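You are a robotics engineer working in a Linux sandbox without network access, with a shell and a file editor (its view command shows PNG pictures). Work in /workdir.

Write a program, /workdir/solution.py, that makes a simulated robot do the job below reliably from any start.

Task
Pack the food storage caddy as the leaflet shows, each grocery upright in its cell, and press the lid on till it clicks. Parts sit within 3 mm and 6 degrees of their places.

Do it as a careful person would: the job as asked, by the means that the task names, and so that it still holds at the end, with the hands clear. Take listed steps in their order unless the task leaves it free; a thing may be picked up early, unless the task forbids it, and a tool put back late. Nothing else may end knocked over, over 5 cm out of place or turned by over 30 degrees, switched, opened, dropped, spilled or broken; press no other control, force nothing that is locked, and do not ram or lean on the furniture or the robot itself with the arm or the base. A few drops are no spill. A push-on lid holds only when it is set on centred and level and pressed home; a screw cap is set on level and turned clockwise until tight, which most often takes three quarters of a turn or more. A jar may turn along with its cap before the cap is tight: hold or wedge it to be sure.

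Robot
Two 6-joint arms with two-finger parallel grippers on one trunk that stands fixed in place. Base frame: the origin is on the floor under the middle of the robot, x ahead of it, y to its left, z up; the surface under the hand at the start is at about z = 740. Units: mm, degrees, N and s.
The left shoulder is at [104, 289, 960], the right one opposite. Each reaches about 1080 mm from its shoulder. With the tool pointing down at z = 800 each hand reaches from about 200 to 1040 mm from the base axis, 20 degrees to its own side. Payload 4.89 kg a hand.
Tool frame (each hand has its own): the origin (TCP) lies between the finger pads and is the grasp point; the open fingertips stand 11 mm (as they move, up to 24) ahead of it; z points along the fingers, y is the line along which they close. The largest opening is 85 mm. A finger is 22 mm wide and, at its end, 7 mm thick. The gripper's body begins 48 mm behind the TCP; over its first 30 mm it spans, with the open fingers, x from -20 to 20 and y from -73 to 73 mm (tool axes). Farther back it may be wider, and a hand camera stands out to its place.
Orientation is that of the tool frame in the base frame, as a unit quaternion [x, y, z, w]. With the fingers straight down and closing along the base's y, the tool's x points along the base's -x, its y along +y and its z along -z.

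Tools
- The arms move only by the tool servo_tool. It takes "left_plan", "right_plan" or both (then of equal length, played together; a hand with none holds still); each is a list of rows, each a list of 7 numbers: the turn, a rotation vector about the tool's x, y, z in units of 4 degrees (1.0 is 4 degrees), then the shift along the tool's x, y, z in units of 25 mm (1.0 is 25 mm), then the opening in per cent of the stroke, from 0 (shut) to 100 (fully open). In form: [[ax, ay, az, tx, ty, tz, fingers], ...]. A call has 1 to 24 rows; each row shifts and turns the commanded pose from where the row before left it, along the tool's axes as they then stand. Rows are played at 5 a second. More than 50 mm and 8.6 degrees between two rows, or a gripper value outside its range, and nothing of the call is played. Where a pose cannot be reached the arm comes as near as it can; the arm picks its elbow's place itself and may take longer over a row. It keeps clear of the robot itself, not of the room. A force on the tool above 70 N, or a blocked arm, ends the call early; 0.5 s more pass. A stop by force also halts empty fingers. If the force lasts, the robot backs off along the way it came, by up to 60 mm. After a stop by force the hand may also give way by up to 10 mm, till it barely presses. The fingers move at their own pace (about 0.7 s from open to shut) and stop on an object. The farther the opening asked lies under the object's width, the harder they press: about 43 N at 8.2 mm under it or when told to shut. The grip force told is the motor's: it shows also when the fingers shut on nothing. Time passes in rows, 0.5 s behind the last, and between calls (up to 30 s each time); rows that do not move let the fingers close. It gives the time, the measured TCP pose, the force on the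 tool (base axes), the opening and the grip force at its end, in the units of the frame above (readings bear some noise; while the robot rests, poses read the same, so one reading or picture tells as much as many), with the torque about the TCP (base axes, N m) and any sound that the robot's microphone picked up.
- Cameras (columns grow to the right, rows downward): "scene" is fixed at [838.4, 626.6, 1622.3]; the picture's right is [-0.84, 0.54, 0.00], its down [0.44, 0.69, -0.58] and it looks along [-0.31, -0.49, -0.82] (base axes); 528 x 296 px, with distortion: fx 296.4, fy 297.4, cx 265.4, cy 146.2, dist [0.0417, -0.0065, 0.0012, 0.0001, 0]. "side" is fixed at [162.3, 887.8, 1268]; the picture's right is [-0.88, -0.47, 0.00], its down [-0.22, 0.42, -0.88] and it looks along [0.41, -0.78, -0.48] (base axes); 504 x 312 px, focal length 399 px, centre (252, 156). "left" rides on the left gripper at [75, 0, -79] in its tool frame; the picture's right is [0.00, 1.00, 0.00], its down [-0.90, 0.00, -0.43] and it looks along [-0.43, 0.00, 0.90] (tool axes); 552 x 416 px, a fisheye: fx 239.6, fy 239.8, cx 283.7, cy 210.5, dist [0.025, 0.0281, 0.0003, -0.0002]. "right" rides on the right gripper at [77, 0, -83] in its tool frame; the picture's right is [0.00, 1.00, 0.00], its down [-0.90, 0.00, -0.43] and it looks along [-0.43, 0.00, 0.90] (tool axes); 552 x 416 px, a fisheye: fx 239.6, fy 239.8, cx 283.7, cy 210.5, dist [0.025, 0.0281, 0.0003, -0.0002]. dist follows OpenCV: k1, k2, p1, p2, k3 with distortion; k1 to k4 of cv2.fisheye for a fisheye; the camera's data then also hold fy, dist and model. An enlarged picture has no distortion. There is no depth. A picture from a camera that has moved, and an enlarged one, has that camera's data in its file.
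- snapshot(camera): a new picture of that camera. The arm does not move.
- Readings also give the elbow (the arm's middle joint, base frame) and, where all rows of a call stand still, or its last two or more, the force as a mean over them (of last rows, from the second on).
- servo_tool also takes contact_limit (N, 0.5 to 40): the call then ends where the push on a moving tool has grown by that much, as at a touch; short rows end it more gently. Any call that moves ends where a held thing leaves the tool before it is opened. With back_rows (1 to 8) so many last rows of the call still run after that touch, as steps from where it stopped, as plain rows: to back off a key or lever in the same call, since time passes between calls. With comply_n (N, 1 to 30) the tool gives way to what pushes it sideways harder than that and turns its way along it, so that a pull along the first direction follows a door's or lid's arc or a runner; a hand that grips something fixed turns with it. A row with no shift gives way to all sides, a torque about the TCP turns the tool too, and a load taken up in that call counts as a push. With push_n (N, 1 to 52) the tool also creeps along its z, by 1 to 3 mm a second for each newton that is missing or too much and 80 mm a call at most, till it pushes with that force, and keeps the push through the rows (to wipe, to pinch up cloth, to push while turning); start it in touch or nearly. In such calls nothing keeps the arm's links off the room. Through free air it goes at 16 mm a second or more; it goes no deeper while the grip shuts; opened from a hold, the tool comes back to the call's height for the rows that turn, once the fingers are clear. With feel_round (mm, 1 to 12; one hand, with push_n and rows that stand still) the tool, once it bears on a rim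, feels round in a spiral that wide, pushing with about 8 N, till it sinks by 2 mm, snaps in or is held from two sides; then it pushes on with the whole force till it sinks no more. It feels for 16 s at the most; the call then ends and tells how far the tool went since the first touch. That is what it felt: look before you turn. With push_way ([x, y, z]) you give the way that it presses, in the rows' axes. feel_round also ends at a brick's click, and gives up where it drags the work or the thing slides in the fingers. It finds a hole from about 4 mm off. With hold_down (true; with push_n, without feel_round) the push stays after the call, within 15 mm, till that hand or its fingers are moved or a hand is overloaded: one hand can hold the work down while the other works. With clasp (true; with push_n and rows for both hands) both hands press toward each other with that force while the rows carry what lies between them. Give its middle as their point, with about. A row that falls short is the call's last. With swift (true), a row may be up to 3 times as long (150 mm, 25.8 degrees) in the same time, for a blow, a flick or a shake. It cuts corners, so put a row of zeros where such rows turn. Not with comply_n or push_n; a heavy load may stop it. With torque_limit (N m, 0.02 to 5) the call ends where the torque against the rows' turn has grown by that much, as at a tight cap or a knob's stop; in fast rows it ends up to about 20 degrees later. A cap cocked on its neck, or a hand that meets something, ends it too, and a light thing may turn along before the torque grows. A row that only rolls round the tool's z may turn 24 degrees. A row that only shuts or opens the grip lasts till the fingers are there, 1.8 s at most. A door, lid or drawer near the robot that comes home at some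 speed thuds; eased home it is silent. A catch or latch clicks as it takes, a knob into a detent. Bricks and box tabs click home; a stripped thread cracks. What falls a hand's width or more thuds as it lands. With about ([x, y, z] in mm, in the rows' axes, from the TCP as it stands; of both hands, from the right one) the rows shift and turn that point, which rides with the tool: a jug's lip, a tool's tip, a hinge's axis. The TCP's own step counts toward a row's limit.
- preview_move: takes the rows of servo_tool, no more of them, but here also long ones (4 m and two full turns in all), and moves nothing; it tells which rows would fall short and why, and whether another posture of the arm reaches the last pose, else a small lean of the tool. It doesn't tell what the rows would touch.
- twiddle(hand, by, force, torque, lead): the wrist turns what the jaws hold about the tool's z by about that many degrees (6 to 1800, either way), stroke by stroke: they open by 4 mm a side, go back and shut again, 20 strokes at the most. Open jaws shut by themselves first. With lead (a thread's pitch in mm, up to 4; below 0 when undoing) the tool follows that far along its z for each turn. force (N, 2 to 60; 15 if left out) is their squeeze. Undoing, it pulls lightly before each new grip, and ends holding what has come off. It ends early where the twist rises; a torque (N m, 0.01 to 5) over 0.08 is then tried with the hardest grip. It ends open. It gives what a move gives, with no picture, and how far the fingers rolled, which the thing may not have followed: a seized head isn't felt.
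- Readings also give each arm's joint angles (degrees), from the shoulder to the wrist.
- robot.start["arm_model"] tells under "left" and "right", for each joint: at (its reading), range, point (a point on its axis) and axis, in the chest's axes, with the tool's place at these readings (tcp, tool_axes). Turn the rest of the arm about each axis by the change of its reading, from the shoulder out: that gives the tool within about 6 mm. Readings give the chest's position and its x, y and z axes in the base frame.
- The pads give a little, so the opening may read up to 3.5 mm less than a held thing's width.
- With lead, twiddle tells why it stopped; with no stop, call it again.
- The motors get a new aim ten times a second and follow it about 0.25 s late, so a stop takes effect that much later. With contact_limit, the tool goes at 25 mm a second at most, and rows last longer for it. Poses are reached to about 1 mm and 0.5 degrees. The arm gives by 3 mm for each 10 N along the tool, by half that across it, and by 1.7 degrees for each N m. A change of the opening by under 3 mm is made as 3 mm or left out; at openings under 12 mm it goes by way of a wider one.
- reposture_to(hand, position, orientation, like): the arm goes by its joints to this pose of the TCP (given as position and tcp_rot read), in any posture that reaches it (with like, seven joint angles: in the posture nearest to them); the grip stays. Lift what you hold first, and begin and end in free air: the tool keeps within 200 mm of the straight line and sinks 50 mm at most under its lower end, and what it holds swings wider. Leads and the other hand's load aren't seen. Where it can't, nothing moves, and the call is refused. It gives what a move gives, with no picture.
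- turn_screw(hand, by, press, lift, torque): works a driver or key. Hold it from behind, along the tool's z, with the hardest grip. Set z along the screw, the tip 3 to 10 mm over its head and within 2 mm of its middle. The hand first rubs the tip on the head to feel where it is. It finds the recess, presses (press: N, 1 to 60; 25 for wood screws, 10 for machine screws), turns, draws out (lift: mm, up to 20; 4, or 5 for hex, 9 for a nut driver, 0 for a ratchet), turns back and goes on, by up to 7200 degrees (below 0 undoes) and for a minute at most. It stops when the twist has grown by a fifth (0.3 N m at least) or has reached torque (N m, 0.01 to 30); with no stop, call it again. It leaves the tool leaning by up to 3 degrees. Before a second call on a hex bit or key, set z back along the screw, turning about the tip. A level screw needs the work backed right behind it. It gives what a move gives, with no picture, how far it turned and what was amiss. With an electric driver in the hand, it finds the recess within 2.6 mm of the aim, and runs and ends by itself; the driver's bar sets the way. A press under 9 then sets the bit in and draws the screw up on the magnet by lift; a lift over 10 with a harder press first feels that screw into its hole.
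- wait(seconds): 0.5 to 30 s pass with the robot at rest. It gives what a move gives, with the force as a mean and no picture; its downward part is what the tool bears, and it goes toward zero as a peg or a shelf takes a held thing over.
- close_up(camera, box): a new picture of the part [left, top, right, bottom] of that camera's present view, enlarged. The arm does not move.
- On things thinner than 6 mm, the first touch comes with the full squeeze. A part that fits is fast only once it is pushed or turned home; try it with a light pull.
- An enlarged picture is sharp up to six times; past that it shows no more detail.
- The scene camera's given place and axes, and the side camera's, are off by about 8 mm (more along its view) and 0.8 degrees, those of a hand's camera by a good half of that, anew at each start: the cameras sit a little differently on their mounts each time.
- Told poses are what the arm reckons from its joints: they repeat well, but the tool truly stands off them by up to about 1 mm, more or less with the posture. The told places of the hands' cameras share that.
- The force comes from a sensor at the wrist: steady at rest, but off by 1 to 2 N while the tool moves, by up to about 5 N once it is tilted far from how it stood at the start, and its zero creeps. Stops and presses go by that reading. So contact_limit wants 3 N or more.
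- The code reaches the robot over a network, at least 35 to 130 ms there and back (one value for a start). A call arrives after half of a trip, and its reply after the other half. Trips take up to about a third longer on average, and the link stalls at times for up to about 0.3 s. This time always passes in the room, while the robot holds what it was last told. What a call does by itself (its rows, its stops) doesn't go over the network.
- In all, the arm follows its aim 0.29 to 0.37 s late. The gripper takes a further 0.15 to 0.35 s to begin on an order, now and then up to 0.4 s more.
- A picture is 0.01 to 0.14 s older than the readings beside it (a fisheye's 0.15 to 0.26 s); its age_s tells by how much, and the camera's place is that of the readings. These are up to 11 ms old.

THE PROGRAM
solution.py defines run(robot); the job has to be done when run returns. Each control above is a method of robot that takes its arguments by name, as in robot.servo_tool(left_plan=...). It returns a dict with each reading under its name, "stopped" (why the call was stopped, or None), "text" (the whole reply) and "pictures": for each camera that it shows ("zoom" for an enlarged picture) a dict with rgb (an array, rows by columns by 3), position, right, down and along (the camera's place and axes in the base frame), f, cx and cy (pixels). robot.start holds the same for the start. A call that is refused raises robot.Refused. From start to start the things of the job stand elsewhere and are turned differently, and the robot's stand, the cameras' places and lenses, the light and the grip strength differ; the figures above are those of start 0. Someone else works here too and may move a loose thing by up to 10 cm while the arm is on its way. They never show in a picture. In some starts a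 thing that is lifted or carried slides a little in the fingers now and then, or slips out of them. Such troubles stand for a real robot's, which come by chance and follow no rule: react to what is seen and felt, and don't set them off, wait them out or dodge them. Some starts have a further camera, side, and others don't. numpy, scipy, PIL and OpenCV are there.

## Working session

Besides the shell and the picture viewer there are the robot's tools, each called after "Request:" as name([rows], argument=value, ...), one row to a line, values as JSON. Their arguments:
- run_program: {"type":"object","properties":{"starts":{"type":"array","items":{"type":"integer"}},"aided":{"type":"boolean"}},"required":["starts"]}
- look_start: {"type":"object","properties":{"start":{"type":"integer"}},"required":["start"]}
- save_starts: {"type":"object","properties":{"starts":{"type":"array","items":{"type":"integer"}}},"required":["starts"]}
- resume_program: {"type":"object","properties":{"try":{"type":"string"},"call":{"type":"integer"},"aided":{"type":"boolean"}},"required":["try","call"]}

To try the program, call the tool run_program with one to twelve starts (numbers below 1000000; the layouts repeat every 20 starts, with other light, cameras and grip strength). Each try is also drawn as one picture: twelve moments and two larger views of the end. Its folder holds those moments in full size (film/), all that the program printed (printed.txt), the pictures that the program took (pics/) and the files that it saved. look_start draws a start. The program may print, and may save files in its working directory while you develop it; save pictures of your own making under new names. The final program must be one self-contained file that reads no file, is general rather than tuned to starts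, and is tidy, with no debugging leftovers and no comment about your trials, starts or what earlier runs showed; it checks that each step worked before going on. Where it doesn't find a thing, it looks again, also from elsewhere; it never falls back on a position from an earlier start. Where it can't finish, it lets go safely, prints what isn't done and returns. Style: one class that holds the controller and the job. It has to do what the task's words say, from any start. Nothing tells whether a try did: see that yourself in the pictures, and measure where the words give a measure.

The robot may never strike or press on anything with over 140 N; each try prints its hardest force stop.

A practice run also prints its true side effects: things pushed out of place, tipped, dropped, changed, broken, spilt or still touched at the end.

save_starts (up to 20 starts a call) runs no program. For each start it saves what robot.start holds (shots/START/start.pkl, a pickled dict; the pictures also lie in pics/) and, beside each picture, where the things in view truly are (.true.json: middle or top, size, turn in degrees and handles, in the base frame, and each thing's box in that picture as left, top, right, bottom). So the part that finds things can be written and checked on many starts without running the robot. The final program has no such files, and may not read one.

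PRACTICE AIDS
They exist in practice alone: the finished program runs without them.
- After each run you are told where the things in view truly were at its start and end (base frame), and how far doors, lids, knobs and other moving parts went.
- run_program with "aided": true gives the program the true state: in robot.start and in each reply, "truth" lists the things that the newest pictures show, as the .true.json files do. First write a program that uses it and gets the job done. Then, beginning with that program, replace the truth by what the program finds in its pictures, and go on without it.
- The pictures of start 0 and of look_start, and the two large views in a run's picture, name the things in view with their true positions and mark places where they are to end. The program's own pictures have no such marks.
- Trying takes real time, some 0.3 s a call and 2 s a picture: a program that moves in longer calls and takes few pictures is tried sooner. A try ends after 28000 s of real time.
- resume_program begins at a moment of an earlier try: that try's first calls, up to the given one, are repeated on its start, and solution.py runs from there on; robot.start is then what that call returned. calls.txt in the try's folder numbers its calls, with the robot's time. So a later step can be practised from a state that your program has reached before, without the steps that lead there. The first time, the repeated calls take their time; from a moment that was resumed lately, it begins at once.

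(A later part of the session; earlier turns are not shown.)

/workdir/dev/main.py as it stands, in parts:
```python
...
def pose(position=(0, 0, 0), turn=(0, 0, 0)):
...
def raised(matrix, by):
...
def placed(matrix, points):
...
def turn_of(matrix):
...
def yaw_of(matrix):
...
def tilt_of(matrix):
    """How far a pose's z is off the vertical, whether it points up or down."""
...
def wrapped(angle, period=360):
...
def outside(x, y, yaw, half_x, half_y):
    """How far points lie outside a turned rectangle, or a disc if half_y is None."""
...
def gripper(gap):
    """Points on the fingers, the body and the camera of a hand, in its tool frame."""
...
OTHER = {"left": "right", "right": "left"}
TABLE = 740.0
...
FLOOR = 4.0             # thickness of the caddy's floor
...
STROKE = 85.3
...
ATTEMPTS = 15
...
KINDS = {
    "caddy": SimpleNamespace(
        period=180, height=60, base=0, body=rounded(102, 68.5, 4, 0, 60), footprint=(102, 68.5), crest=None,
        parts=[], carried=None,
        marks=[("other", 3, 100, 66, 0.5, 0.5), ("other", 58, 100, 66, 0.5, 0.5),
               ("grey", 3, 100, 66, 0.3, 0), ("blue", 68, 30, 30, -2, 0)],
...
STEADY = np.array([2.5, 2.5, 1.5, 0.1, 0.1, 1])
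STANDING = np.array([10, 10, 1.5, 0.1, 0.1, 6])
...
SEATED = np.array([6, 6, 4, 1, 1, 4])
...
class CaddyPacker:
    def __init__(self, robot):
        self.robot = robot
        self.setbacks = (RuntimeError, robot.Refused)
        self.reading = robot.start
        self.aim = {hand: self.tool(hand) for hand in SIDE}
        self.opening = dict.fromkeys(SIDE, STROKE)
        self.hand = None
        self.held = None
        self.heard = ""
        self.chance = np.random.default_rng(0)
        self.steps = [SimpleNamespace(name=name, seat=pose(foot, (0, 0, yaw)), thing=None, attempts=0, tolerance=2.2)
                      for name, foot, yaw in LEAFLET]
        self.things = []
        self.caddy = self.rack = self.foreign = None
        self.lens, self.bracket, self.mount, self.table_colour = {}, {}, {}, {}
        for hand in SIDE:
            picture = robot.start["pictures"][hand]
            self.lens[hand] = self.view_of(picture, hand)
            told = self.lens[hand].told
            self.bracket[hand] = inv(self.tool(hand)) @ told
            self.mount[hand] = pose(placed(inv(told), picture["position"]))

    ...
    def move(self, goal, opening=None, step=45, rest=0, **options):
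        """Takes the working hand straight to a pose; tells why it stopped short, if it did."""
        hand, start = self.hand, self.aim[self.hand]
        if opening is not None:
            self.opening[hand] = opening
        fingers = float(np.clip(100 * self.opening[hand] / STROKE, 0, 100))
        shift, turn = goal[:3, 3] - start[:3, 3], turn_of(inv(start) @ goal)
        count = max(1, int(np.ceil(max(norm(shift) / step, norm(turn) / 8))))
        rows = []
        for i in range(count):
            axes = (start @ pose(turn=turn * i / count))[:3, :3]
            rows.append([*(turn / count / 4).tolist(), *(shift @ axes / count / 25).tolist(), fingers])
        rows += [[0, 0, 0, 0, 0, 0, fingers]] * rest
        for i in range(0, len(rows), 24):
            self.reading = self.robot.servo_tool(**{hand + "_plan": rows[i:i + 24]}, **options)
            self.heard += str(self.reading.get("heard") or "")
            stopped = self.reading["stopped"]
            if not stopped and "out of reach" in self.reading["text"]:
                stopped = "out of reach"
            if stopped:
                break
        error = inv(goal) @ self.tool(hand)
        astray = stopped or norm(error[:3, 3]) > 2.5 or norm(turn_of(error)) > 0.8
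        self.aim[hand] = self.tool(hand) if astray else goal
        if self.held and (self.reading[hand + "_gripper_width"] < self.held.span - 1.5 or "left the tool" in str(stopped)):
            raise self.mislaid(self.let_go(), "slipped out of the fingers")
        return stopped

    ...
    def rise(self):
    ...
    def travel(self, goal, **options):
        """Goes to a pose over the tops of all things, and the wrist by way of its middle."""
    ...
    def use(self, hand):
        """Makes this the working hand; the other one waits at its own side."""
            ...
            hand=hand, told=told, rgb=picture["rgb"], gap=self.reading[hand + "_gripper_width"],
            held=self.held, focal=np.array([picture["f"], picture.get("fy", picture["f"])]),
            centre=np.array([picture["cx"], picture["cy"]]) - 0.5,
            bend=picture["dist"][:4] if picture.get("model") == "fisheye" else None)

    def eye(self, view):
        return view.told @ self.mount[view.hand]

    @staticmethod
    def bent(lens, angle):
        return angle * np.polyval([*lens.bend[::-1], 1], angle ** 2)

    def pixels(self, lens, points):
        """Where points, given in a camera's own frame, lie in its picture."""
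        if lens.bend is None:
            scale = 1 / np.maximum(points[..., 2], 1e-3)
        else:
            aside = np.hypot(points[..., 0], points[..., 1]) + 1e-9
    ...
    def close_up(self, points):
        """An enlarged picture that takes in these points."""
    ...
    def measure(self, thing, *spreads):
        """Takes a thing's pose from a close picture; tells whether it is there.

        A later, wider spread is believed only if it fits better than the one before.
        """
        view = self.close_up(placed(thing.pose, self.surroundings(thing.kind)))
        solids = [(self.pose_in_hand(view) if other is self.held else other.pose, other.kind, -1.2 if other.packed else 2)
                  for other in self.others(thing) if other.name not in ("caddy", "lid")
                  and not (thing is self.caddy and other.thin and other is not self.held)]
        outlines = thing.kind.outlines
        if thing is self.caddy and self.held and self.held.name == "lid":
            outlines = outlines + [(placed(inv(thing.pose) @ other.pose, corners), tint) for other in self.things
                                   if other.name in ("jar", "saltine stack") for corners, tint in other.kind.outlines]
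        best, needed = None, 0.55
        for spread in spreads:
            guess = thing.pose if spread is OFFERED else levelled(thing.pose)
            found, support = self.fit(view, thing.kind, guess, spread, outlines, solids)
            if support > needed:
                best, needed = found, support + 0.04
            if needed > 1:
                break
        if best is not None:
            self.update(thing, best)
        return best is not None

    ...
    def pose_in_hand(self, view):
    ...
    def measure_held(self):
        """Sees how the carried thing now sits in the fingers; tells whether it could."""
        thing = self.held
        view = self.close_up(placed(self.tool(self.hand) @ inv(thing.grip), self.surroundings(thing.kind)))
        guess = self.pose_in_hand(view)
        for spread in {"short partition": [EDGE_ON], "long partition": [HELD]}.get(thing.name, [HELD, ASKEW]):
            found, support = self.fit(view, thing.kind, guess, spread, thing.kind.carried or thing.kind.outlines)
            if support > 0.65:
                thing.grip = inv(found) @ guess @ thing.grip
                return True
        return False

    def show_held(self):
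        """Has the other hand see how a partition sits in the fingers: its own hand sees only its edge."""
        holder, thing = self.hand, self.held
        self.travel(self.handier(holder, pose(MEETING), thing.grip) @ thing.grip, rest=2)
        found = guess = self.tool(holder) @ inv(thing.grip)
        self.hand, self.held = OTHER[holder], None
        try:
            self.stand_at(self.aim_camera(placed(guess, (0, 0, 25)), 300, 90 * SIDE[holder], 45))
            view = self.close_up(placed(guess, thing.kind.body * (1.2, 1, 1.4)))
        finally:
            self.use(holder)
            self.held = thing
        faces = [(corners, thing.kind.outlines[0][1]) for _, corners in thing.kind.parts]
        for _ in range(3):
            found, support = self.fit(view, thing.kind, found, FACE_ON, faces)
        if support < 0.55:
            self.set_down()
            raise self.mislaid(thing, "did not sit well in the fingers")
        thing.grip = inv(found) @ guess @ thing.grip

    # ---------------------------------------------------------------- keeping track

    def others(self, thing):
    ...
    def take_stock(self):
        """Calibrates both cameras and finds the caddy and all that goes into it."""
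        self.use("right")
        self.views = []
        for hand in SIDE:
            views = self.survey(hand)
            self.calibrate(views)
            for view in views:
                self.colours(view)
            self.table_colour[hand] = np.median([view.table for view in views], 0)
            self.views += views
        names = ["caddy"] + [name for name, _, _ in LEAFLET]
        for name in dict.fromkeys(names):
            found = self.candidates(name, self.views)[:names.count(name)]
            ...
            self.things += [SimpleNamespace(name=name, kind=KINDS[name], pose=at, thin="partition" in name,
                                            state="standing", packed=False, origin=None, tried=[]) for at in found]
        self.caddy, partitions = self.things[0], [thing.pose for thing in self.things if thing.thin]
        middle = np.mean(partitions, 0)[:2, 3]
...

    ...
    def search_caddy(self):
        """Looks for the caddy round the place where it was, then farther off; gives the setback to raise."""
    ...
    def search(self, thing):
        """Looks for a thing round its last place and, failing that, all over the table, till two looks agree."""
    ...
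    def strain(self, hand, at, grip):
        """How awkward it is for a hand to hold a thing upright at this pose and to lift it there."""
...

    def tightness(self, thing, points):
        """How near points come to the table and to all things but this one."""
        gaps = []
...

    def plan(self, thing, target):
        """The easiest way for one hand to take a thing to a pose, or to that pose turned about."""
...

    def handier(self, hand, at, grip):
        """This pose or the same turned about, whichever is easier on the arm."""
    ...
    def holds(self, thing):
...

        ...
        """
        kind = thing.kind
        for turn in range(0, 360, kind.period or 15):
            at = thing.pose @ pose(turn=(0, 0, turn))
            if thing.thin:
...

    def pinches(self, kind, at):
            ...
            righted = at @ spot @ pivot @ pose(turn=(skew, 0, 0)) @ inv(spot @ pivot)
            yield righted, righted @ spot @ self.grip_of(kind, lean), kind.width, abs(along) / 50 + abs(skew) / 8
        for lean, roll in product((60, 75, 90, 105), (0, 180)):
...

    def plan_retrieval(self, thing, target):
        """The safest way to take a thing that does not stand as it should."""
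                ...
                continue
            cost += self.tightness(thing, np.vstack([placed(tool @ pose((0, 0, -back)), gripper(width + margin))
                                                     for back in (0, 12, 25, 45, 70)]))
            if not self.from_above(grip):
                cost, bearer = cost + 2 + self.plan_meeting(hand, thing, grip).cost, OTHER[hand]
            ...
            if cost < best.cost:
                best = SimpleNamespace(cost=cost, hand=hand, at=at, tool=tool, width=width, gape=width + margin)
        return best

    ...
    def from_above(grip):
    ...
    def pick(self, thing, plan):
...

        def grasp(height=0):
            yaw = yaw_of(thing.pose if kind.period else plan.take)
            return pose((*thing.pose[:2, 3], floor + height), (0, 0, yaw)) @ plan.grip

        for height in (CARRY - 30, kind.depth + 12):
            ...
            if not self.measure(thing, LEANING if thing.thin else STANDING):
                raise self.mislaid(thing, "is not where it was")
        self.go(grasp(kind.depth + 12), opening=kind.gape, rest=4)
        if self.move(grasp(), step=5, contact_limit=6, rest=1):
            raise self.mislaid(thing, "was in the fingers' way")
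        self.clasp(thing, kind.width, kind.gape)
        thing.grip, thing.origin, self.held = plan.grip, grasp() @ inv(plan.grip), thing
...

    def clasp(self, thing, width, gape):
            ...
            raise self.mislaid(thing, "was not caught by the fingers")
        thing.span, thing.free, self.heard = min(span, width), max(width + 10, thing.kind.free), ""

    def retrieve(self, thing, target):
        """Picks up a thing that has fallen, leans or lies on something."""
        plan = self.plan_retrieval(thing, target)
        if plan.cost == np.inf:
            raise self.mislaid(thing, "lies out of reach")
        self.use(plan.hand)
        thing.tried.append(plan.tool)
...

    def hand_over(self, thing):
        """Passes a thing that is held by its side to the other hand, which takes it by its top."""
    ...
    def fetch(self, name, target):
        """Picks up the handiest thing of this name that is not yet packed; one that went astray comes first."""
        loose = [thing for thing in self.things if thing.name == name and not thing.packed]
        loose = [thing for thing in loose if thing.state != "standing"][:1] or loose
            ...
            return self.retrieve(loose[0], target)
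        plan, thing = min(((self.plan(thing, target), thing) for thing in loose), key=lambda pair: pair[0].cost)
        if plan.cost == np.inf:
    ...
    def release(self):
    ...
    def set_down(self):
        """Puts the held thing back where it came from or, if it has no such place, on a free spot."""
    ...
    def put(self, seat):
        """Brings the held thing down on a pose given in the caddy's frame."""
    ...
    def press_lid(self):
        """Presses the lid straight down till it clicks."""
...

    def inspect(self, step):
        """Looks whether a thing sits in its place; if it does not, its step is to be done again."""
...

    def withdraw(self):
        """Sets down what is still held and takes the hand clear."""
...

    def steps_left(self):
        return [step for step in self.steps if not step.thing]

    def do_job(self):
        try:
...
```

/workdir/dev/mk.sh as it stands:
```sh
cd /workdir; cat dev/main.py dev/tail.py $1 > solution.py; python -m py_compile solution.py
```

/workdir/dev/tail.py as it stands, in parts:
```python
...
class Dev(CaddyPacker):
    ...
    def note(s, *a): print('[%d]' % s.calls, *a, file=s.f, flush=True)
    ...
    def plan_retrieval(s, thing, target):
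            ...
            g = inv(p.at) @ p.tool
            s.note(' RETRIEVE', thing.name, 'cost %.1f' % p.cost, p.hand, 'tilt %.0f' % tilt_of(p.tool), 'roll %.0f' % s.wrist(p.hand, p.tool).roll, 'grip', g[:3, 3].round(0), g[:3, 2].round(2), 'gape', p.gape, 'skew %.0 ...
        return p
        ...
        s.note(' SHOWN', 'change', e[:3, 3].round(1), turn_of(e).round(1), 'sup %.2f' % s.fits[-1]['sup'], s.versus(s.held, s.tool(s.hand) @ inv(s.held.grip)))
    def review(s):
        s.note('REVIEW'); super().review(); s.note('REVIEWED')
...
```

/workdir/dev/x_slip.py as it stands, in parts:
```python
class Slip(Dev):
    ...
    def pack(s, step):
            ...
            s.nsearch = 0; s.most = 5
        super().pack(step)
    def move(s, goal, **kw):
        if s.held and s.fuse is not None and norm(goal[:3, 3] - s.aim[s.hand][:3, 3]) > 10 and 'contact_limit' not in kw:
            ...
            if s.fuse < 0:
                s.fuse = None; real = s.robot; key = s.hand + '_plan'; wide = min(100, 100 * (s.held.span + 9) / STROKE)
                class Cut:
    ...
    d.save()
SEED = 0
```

```bash
cd /workdir && cat > dev/ed.py <<'EOF'
class Ed:
    def __init__(e,p): e.p=p; e.s=open(p).read()
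    def rep(e,a,b,n=1):
        assert e.s.count(a)==n,(e.s.count(a),a); e.s=e.s.replace(a,b)
    def between(e,a,b,new):
        i=e.s.index(a); j=e.s.index(b,i); e.s=e.s[:i]+new+e.s[j:]
    def save(e): open(e.p,'w').write(e.s)
EOF
python - <<'EOF'
import sys; sys.path.insert(0,'dev')
from ed import Ed
e=Ed('dev/main.py'); rep,between=e.rep,e.between
rep("""        self.steps = [SimpleNamespace(name=name, seat=pose(foot, (0, 0, yaw)), thing=None, attempts=0, tolerance=2.2)
""","""        self.steps = [SimpleNamespace(name=name, seat=pose(foot, (0, 0, yaw)), attempts=0, stuck=0, tolerance=2.2)
""")
rep("""state="standing", packed=False, origin=None, tried=[])""","""state="standing", step=None, origin=None, tried=[])""")
rep("""        solids = [(self.pose_in_hand(view) if other is self.held else other.pose, other.kind, -1.2 if other.packed else 2)
""","""        solids = [(self.pose_in_hand(view) if other is self.held else other.pose, other.kind,
                   -1.2 if other.state == "packed" else 2)
""")
rep("""    @staticmethod
    def mislaid(""","""    def packed(self):
        return [thing for thing in self.things if thing.state == "packed"]

    def steps_left(self):
        return [step for step in self.steps if all(thing.step is not step for thing in self.packed())]

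    @staticmethod
    def mislaid(""")
rep("""    def steps_left(self):
        return [step for step in self.steps if not step.thing]

""","")
# held partitions
rep("""        thing = self.held
        view = self.close_up(placed(self.tool(self.hand) @ inv(thing.grip)""","""        thing = self.held
        if thing.thin and thing.grip[0, 3] < -20:  # behind the fingers, where only the other hand sees it
            return True
        view = self.close_up(placed(self.tool(self.hand) @ inv(thing.grip)""")
rep("""            raise self.mislaid(thing, "did not sit well in the fingers")
        thing.grip = inv(found) @ guess @ thing.grip
""","""            raise self.mislaid(thing, "did not sit well in the fingers")
        slide = inv(found) @ guess
        thing.grip = pose(slide[:3, 3] * (1, 0, 1), turn_of(slide) * (0, 1, 0)) @ thing.grip
""")
rep("kind.width, abs(along) / 50 + abs(skew) / 8","kind.width, cost")
rep("""            yield righted, righted""","""            cost = abs(along) / 50 + (along < 0) + abs(skew) / 8
            yield righted, righted""")
# clearance
between("    def tightness(self, thing, points):","    def plan(self, thing, target):",'''    def tightness(self, things, points):
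        """How near points come to these things."""
        gaps = []
        for thing in things:
            x, y, z = placed(inv(thing.pose), points).T
            aside = outside(x, y, 0, *thing.kind.footprint)
            gap = np.max([aside, z - thing.kind.body[:, 2].max(), -z], 0)
            gaps.append(np.maximum(gap, np.minimum(-3 - aside, z - FLOOR)) if thing is self.caddy else gap)
            if thing.kind.crest:
                gaps.append(np.max([outside(x, y, 0, *thing.kind.crest), z - thing.kind.height, -z], 0))
        return max(0, 10 - np.min(gaps)) ** 2 / 12

''')
rep("""            cost += self.tightness(thing, np.vstack([placed(tool @ pose((0, 0, -back)), gripper(width + margin))
                                                     for back in (0, 12, 25, 45, 70)]))
""","""            swept = placed(tool, np.vstack([gripper(width + margin) - (0, 0, back) for back in (0, 12, 25, 45, 70)]))
            cost += self.tightness(self.others(thing) + [self.rack], swept)
            cost += 1.5 * max(0, TABLE + 4 - swept[:, 2].min())
            cost += max(0, 20 - self.foreign.query(swept, distance_upper_bound=20)[0].min()) / 3
""")
rep("""best = SimpleNamespace(cost=cost, hand=hand, at=at, tool=tool, width=width, gape=width + margin)
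""","""best = SimpleNamespace(cost=cost, hand=hand, at=at, tool=tool, swept=swept,
                                       width=width, gape=width + margin)
""")
# pick
rep("""        kind = thing.kind
        self.use(plan.hand)
        floor""","""        \"\"\"Picks up a standing thing after two close looks; one that proves to lean is left for retrieving.\"\"\"
        kind = thing.kind
        self.use(plan.hand)
        floor""")
rep("""            return pose((*thing.pose[:2, 3], floor + height), (0, 0, yaw)) @ plan.grip
""","""            x, y, _ = placed(thing.pose, (0, 0, kind.height - kind.depth))
            return pose((x, y, floor + height), (0, 0, yaw)) @ plan.grip
""")
rep("""                raise self.mislaid(thing, "is not where it was")
""","""                raise self.mislaid(thing, "is not where it was")
        if tilt_of(thing.pose) > 5:
            thing.state = "fallen"
            raise RuntimeError(f"the {thing.name} leans")
""")
rep('''    def retrieve(self, thing, target):
        """Picks up a thing that has fallen, leans or lies on something."""
        plan = self.plan_retrieval(thing, target)
        if plan.cost == np.inf:
            raise self.mislaid(thing, "lies out of reach")
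''','''    def make_room(self, plan):
        """Sets a packed grocery aside that is in the way of this hold and easier to take; tells whether it did."""
        for other in self.packed():
            if not other.thin and self.tightness([other], plan.swept) > 5:
                removal = self.plan_retrieval(other, other.pose)
                if removal.cost < plan.cost - 3:
                    self.retrieve(other, removal)
                    self.set_down()
                    return True
        return False

    def retrieve(self, thing, plan):
        """Picks up a thing that has fallen, leans, lies on something or stands in the caddy."""
''')
between("        loose = [thing for thing in self.things if thing.name == name","        plan, thing = min(",'''        loose = [thing for thing in self.things if thing.name == name and thing.state != "packed"]
        loose = [thing for thing in loose if thing.state != "standing"][:1] or loose
        if loose[0].state == "lost":
            self.search(loose[0])
        while loose[0].state == "fallen":
            plan = self.plan_retrieval(loose[0], target)
            if plan.cost == np.inf:
                raise self.mislaid(loose[0], "lies out of reach")
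            if not self.make_room(plan):
                return self.retrieve(loose[0], plan)
''')
between("    def inspect(self, step):","    def withdraw(self):",'''    def inspect(self, thing):
        """Looks whether a packed thing sits in its place; if it does not, its step is to be done again."""
        step = thing.step
        for shift in ((-30, 0, -45), (-50, 0, -95)) if thing.thin else ((0, 0, 0), (-20, 0, -50)):
            tool = self.handier(self.hand, self.caddy.pose @ step.seat, thing.grip) @ thing.grip
            self.travel(raised(tool, thing.kind.depth + 25) @ pose(shift), roughly=True, opening=STROKE, rest=4)
            steady = self.measure(self.caddy, STEADY, STANDING)
            thing.pose = self.caddy.pose @ step.seat
            if self.measure(thing, SEATED):
                break
        else:
            raise self.mislaid(thing, "is not seen in its place") if steady else self.search_caddy()
        error = inv(self.caddy.pose @ step.seat) @ thing.pose
        self.note("RESULT", thing.name, error[:3, 3], turn_of(error))
        askew = abs(wrapped(yaw_of(error), thing.kind.period)) if thing.kind.period else 0
        if norm(error[:2, 3]) > step.tolerance or abs(error[2, 3]) > 4 or askew > 4:
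            thing.state = "fallen"
            step.tolerance += 0.2
            raise RuntimeError(f"the {thing.name} does not sit in its place")
        step.tolerance = max(step.tolerance, 2.6)

    def review(self):
        """Looks again at all that is packed and could still be set right."""
        packed = self.packed()
        for thing in reversed(packed):
            if not thing.thin or thing.name == packed[-1].name:
                at = self.handier(self.hand, self.caddy.pose @ thing.step.seat, thing.grip)
                if self.strain(self.hand, at, thing.grip) == np.inf:
                    self.use(OTHER[self.hand])
                self.inspect(thing)

    def attempt(self, step):
        """Makes one attempt at a step of the leaflet, going on from where the last one ended."""
        self.rise()
        step.stuck = step.stuck + 1 if self.held else 0
        if self.held and (step.stuck >= 3 or self.held.name != step.name):
            self.set_down()
            self.review()
        elif step.name == "lid" and not self.held and self.things[-1].state == "standing":
            self.review()
        if not self.held:
            self.fetch(step.name, self.caddy.pose @ step.seat)
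        thing = self.held
        if not self.from_above(thing.grip):
            self.hand_over(thing)
        elif thing.thin and step.attempts > 1:
            self.show_held()
        self.put(step.seat)
        if step.name == "lid":
            self.press_lid()
        self.release()
        thing.state, thing.step = "packed", step
        if step.name != "lid":
            self.inspect(thing)

    def pack(self, step):
        if step.attempts == ATTEMPTS:
            raise RuntimeError(f"the {step.name} could not be put in its place")
        step.attempts += 1
        try:
            self.attempt(step)
        except self.setbacks as setback:
            print(f"Setback: {setback}.")
            self.note("SETBACK", setback)

''')
e.save()
t=Ed('dev/tail.py'); t.rep("s.tightness(thing, placed(p.tool, gripper(p.gape)))","s.tightness(s.others(thing) + [s.rack], p.swept)")
t.rep("    def review(s):","    def make_room(s, plan):\n        r = super().make_room(plan)\n        if r: s.note('SETBACK (made room)')\n        return r\n    def review(s):"); t.save()
EOF
sed -i 's/packed=False/step=None/' dev/lf.py; grep -n "packed" dev/main.py | cut -c1-150; awk '{n=substr($1,2)+0} n>=636&&n<=640' runs/019_start12/log.txt | cut -c1-170; grep -c SLIP runs/019_start12/log.txt; grep -h "RESULT.*partition" runs/01[79]*/log.txt | wc -l;  grep -h "FIT.* partition  sup" runs/017*/log.txt | sed 's/.*\] \[ *\([-0-9.]*\) .*\] at.*/\1/' | awk '{a=$1<0?-$1:$1; h[int(a)]++} END{for(k in h) print k,h[k]}' | sort -n | tr '\n' ';'
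```

```text
733:                   -1.2 if other.state == "packed" else 2)
811:    def packed(self):
812:        return [thing for thing in self.things if thing.state == "packed"]
815:        return [step for step in self.steps if all(thing.step is not step for thing in self.packed())]
1097:        """Sets a packed grocery aside that is in the way of this hold and easier to take; tells whether it did."""
1098:        for other in self.packed():
1154:        """Picks up the handiest thing of this name that is not yet packed; one that went astray comes first."""
1155:        loose = [thing for thing in self.things if thing.name == name and thing.state != "packed"]
1244:        """Looks whether a packed thing sits in its place; if it does not, its step is to be done again."""
1265:        """Looks again at all that is packed and could still be set right."""
1266:        packed = self.packed()
1267:        for thing in reversed(packed):
1268:            if not thing.thin or thing.name == packed[-1].name:
1294:        thing.state, thing.step = "packed", step
1322:            print("The caddy is packed and its lid has clicked.")
[636]   mv r [781.8 -96.9 774. ] yaw 23.8 {'contact_limit': 4} e [0.3 1.1 1.6] [-0.3  0.   0. ] F [0.0, 0.8, -0.6] w 62.4 0.0 t 1117.9 
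[637]   mv r [781.8 -96.9 774. ] yaw 23.8 {'opening': 43} e [0.3 1.1 1.4] [-0.3  0.   0. ] F [0.3, 1.1, -0.2] w 52.0 30.8 t 1120.0 
[638]    LOST [ 784.34 -103.04  790.77] [ 783.9 -101.7  791.8] None 48.4 None
[638] SETBACK the can slipped out of the fingers
[639]    MOVED tomato paste can [795. -86. 883.] yaw -66.0 tilt 90 nearest before 24 tool at [ 783.9 -101.7  791.8]
[639]   mv r [ 784.3 -103.   910. ] yaw 23.8  e [0.2 0.  1.2] [-0.3  0.   0. ] F [0.6, 1.5, -3.6] w 48.4 20.8 t 1123.2 
[639] SEARCH can [ 764.4  -106.84  783.72]
[640]    MOVED tomato paste can [783. -83. 766.] yaw -77.0 tilt 90 nearest before 18 tool at [ 784.  -102.7  908.9]
[640]    KEY heard thud
[640]   mv r [ 770.4  -90.6 1063.4] yaw -0.0 {'opening': 85.3} e [ 0.2 -0.1  0.7] [-0.2 -0.2  0. ] F [-0.5, 0.7, -0.3] w 84.8 0.0 t 1125.1 
6
48
0 35;2 58;3 6;
```

```bash
cd /workdir && for r in runs/009* runs/01[0-9]*; do grep -B1 -h " LOST " $r/log.txt 2>/dev/null | awk -v r=$r '/SLIP/{s=1;next} /LOST/{if(!s)print r,$0; s=0}' ; done | sed 's/runs\///; s/\[[^]]*\] *LOST \[[^]]*\] \[[^]]* \([0-9.]*\) *\]/z=\1/; s/stopped in row//; s/the commanded pose.*got//' | cut -c1-170
```

```text
010_start12 z=943.6  5 (right hand): the held thing left the tool; the commanded pose is now the measured one 4.3 None
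010_start14 z=929.2  4 (left hand): the held thing left the tool; the commanded pose is now the measured one 0.0 None
010_start15 z=942.1  4 (left hand): the held thing left the tool; the commanded pose is now the measured one 39.2 None
010_start15 z=948.8  7 (left hand): the held thing left the tool; the commanded pose is now the measured one 41.2 thud
010_start18 z=  4 (left hand): the held thing left the tool; the commanded pose is now the measured one 0.0 None
010_start3 z=  4 (left hand): the held thing left the tool; the commanded pose is now the measured one 39.2 thud
010_start5 z=844.5  2 (left hand): the held thing left the tool; the commanded pose is now the measured one 0.0 None
011_start8 z=941.3  4 (right hand): the held thing left the tool; the commanded pose is now the measured one 40.3 None
012_start5 z=843.7  2 (left hand): the held thing left the tool; the commanded pose is now the measured one 0.0 None
016_start5 z=858.8  8 (left hand): the held thing left the tool; the commanded pose is now the measured one 0.0 None
016_start5 z=948.3  4 (right hand): the held thing left the tool; the commanded pose is now the measured one 42.8 thud
017_start20 z=947.2  4 (left hand): the held thing left the tool; the commanded pose is now the measured one 39.2 None
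017_start20 z=947.3  3 (left hand): the held thing left the tool; the commanded pose is now the measured one 41.2 thud
017_start21 z=843.5 None 0.0 None
017_start23 z=946.8  4 (right hand): the held thing left the tool; the commanded pose is now the measured one 42.8 thud
017_start26 z=922.8  4 (left hand): the held thing left the tool; the commanded pose is now the measured one 0.0 None
017_start3 z=843.5 None 0.0 None
018_start12 z=946.6 None 0.0 None
018_start21 z=922.2 None 43.2 None
018_start21 z=  4 (left hand): the held thing left the tool; the commanded pose is now the measured one 40.9 thud
018_start21 z=948.2  4 (left hand): the held thing left the tool; the commanded pose is now the measured one 43.2 None
018_start27 z=948.3 None 0.0 None
018_start28 z=946.2 None 0.0 None
018_start28 z=944.1 None 0.0 None
018_start28 z=895.7 None 39.9 None
018_start29 z=921.3 None 39.6 None
018_start29 z=923.3 None 42.8 None
018_start29 z=932.8  6 (left hand): the held thing left the tool; the commanded pose is now the measured one 41.2 None
018_start29 z=945.9 None 42.8 None
018_start3 z=843.2  2 (left hand): the held thing left the tool; the commanded pose is now the measured one 0.0 None
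018_start3 z=990.7 None 0.0 None
018_start30 z=945.9 None 42.7 None
018_start30 z=947.1 None 39.9 None
018_start30 z=  6 (right hand): the held thing left the tool; the commanded pose is now the measured one 40.2 None
018_start31 z= None 0.0 None
018_start31 z=946.9 None 40.0 None
018_start31 z=947.2 None 40.0 None
019_start12 z=946.4 None 0.0 None
019_start12 z=947.8 None 0.0 None
019_start12 z=947.7 None 40.0 None
019_start12 z=947.3  5 (right hand): the held thing left the tool; the commanded pose is now the measured one 42.8 thud
019_start12 z=791.8 None 48.4 None
019_start12 z= None 40.4 None
019_start12 z=948.5 None 40.4 None
019_start27 z=947.9 None 0.0 None
019_start27 z=992.8 None 0.0 None
019_start27 z=947.5 None 40.0 None
019_start27 z=947.4 None 42.8 None
019_start3 z=900.1 None 0.0 None
019_start3 z=946.6 None 0.0 None
019_start3 z= None 38.8 None
019_start3 z=946.9 None 42.8 None
019_start30 z= None 42.7 None
019_start30 z=946.1 None 39.9 None
019_start31 z=901.2 None 0.0 None
019_start31 z=947.2 None 40.0 None
```

```bash
cd /workdir && python - <<'EOF'
import sys; sys.path.insert(0,'dev')
from ed import Ed
e=Ed('dev/main.py'); rep,between=e.rep,e.between
rep("""        if self.held and (self.reading[hand + "_gripper_width"] < self.held.span - 1.5 or "left the tool" in str(stopped)):
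""","""        empty = self.reading[hand + "_gripper_width"] < self.opening[hand] + 1.3 or "left the tool" in str(stopped)
        if self.held and empty:
""")
rep("thing.span, thing.free, self.heard = min(span, width), max(width + 10, thing.kind.free), \"\"","thing.free, self.heard = max(width + 10, thing.kind.free), \"\"")
e.save()
x=Ed('dev/x_slip.py')
x.rep("100 * (s.held.span + 9) / STROKE","100 * (s.reading[s.hand + '_gripper_width'] + 9) / STROKE")
x.rep("""        super().pack(step)
""","""            if 'partition' not in step.name and step.name != 'lid' and s.rng.random() < OFF:
                s.fuse = None; seat = step.seat; r = 7 if 'salt' in step.name else 5
                d = np.array([s.rng.choice([-r, r]), -np.sign(seat[1, 3]) * r, 0]); step.seat = pose(d) @ seat; s.note('SLIP offset', step.name, d)
                k = KINDS[step.name]; depth = k.depth; k.depth = 13 if step.name != 'jar' else 9; step.tolerance = 20
                super().pack(step); step.seat = seat; k.depth = depth; step.tolerance = 2.6
                return
        super().pack(step)
""")
x.rep("SEED = 0","SEED = 1; OFF = 0.25; Slip.ODDS = {'partition': 0.4, '': 0.2}")
x.save()
EOF
sh dev/mk.sh dev/x_slip.py
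```

```text
(no output)
```

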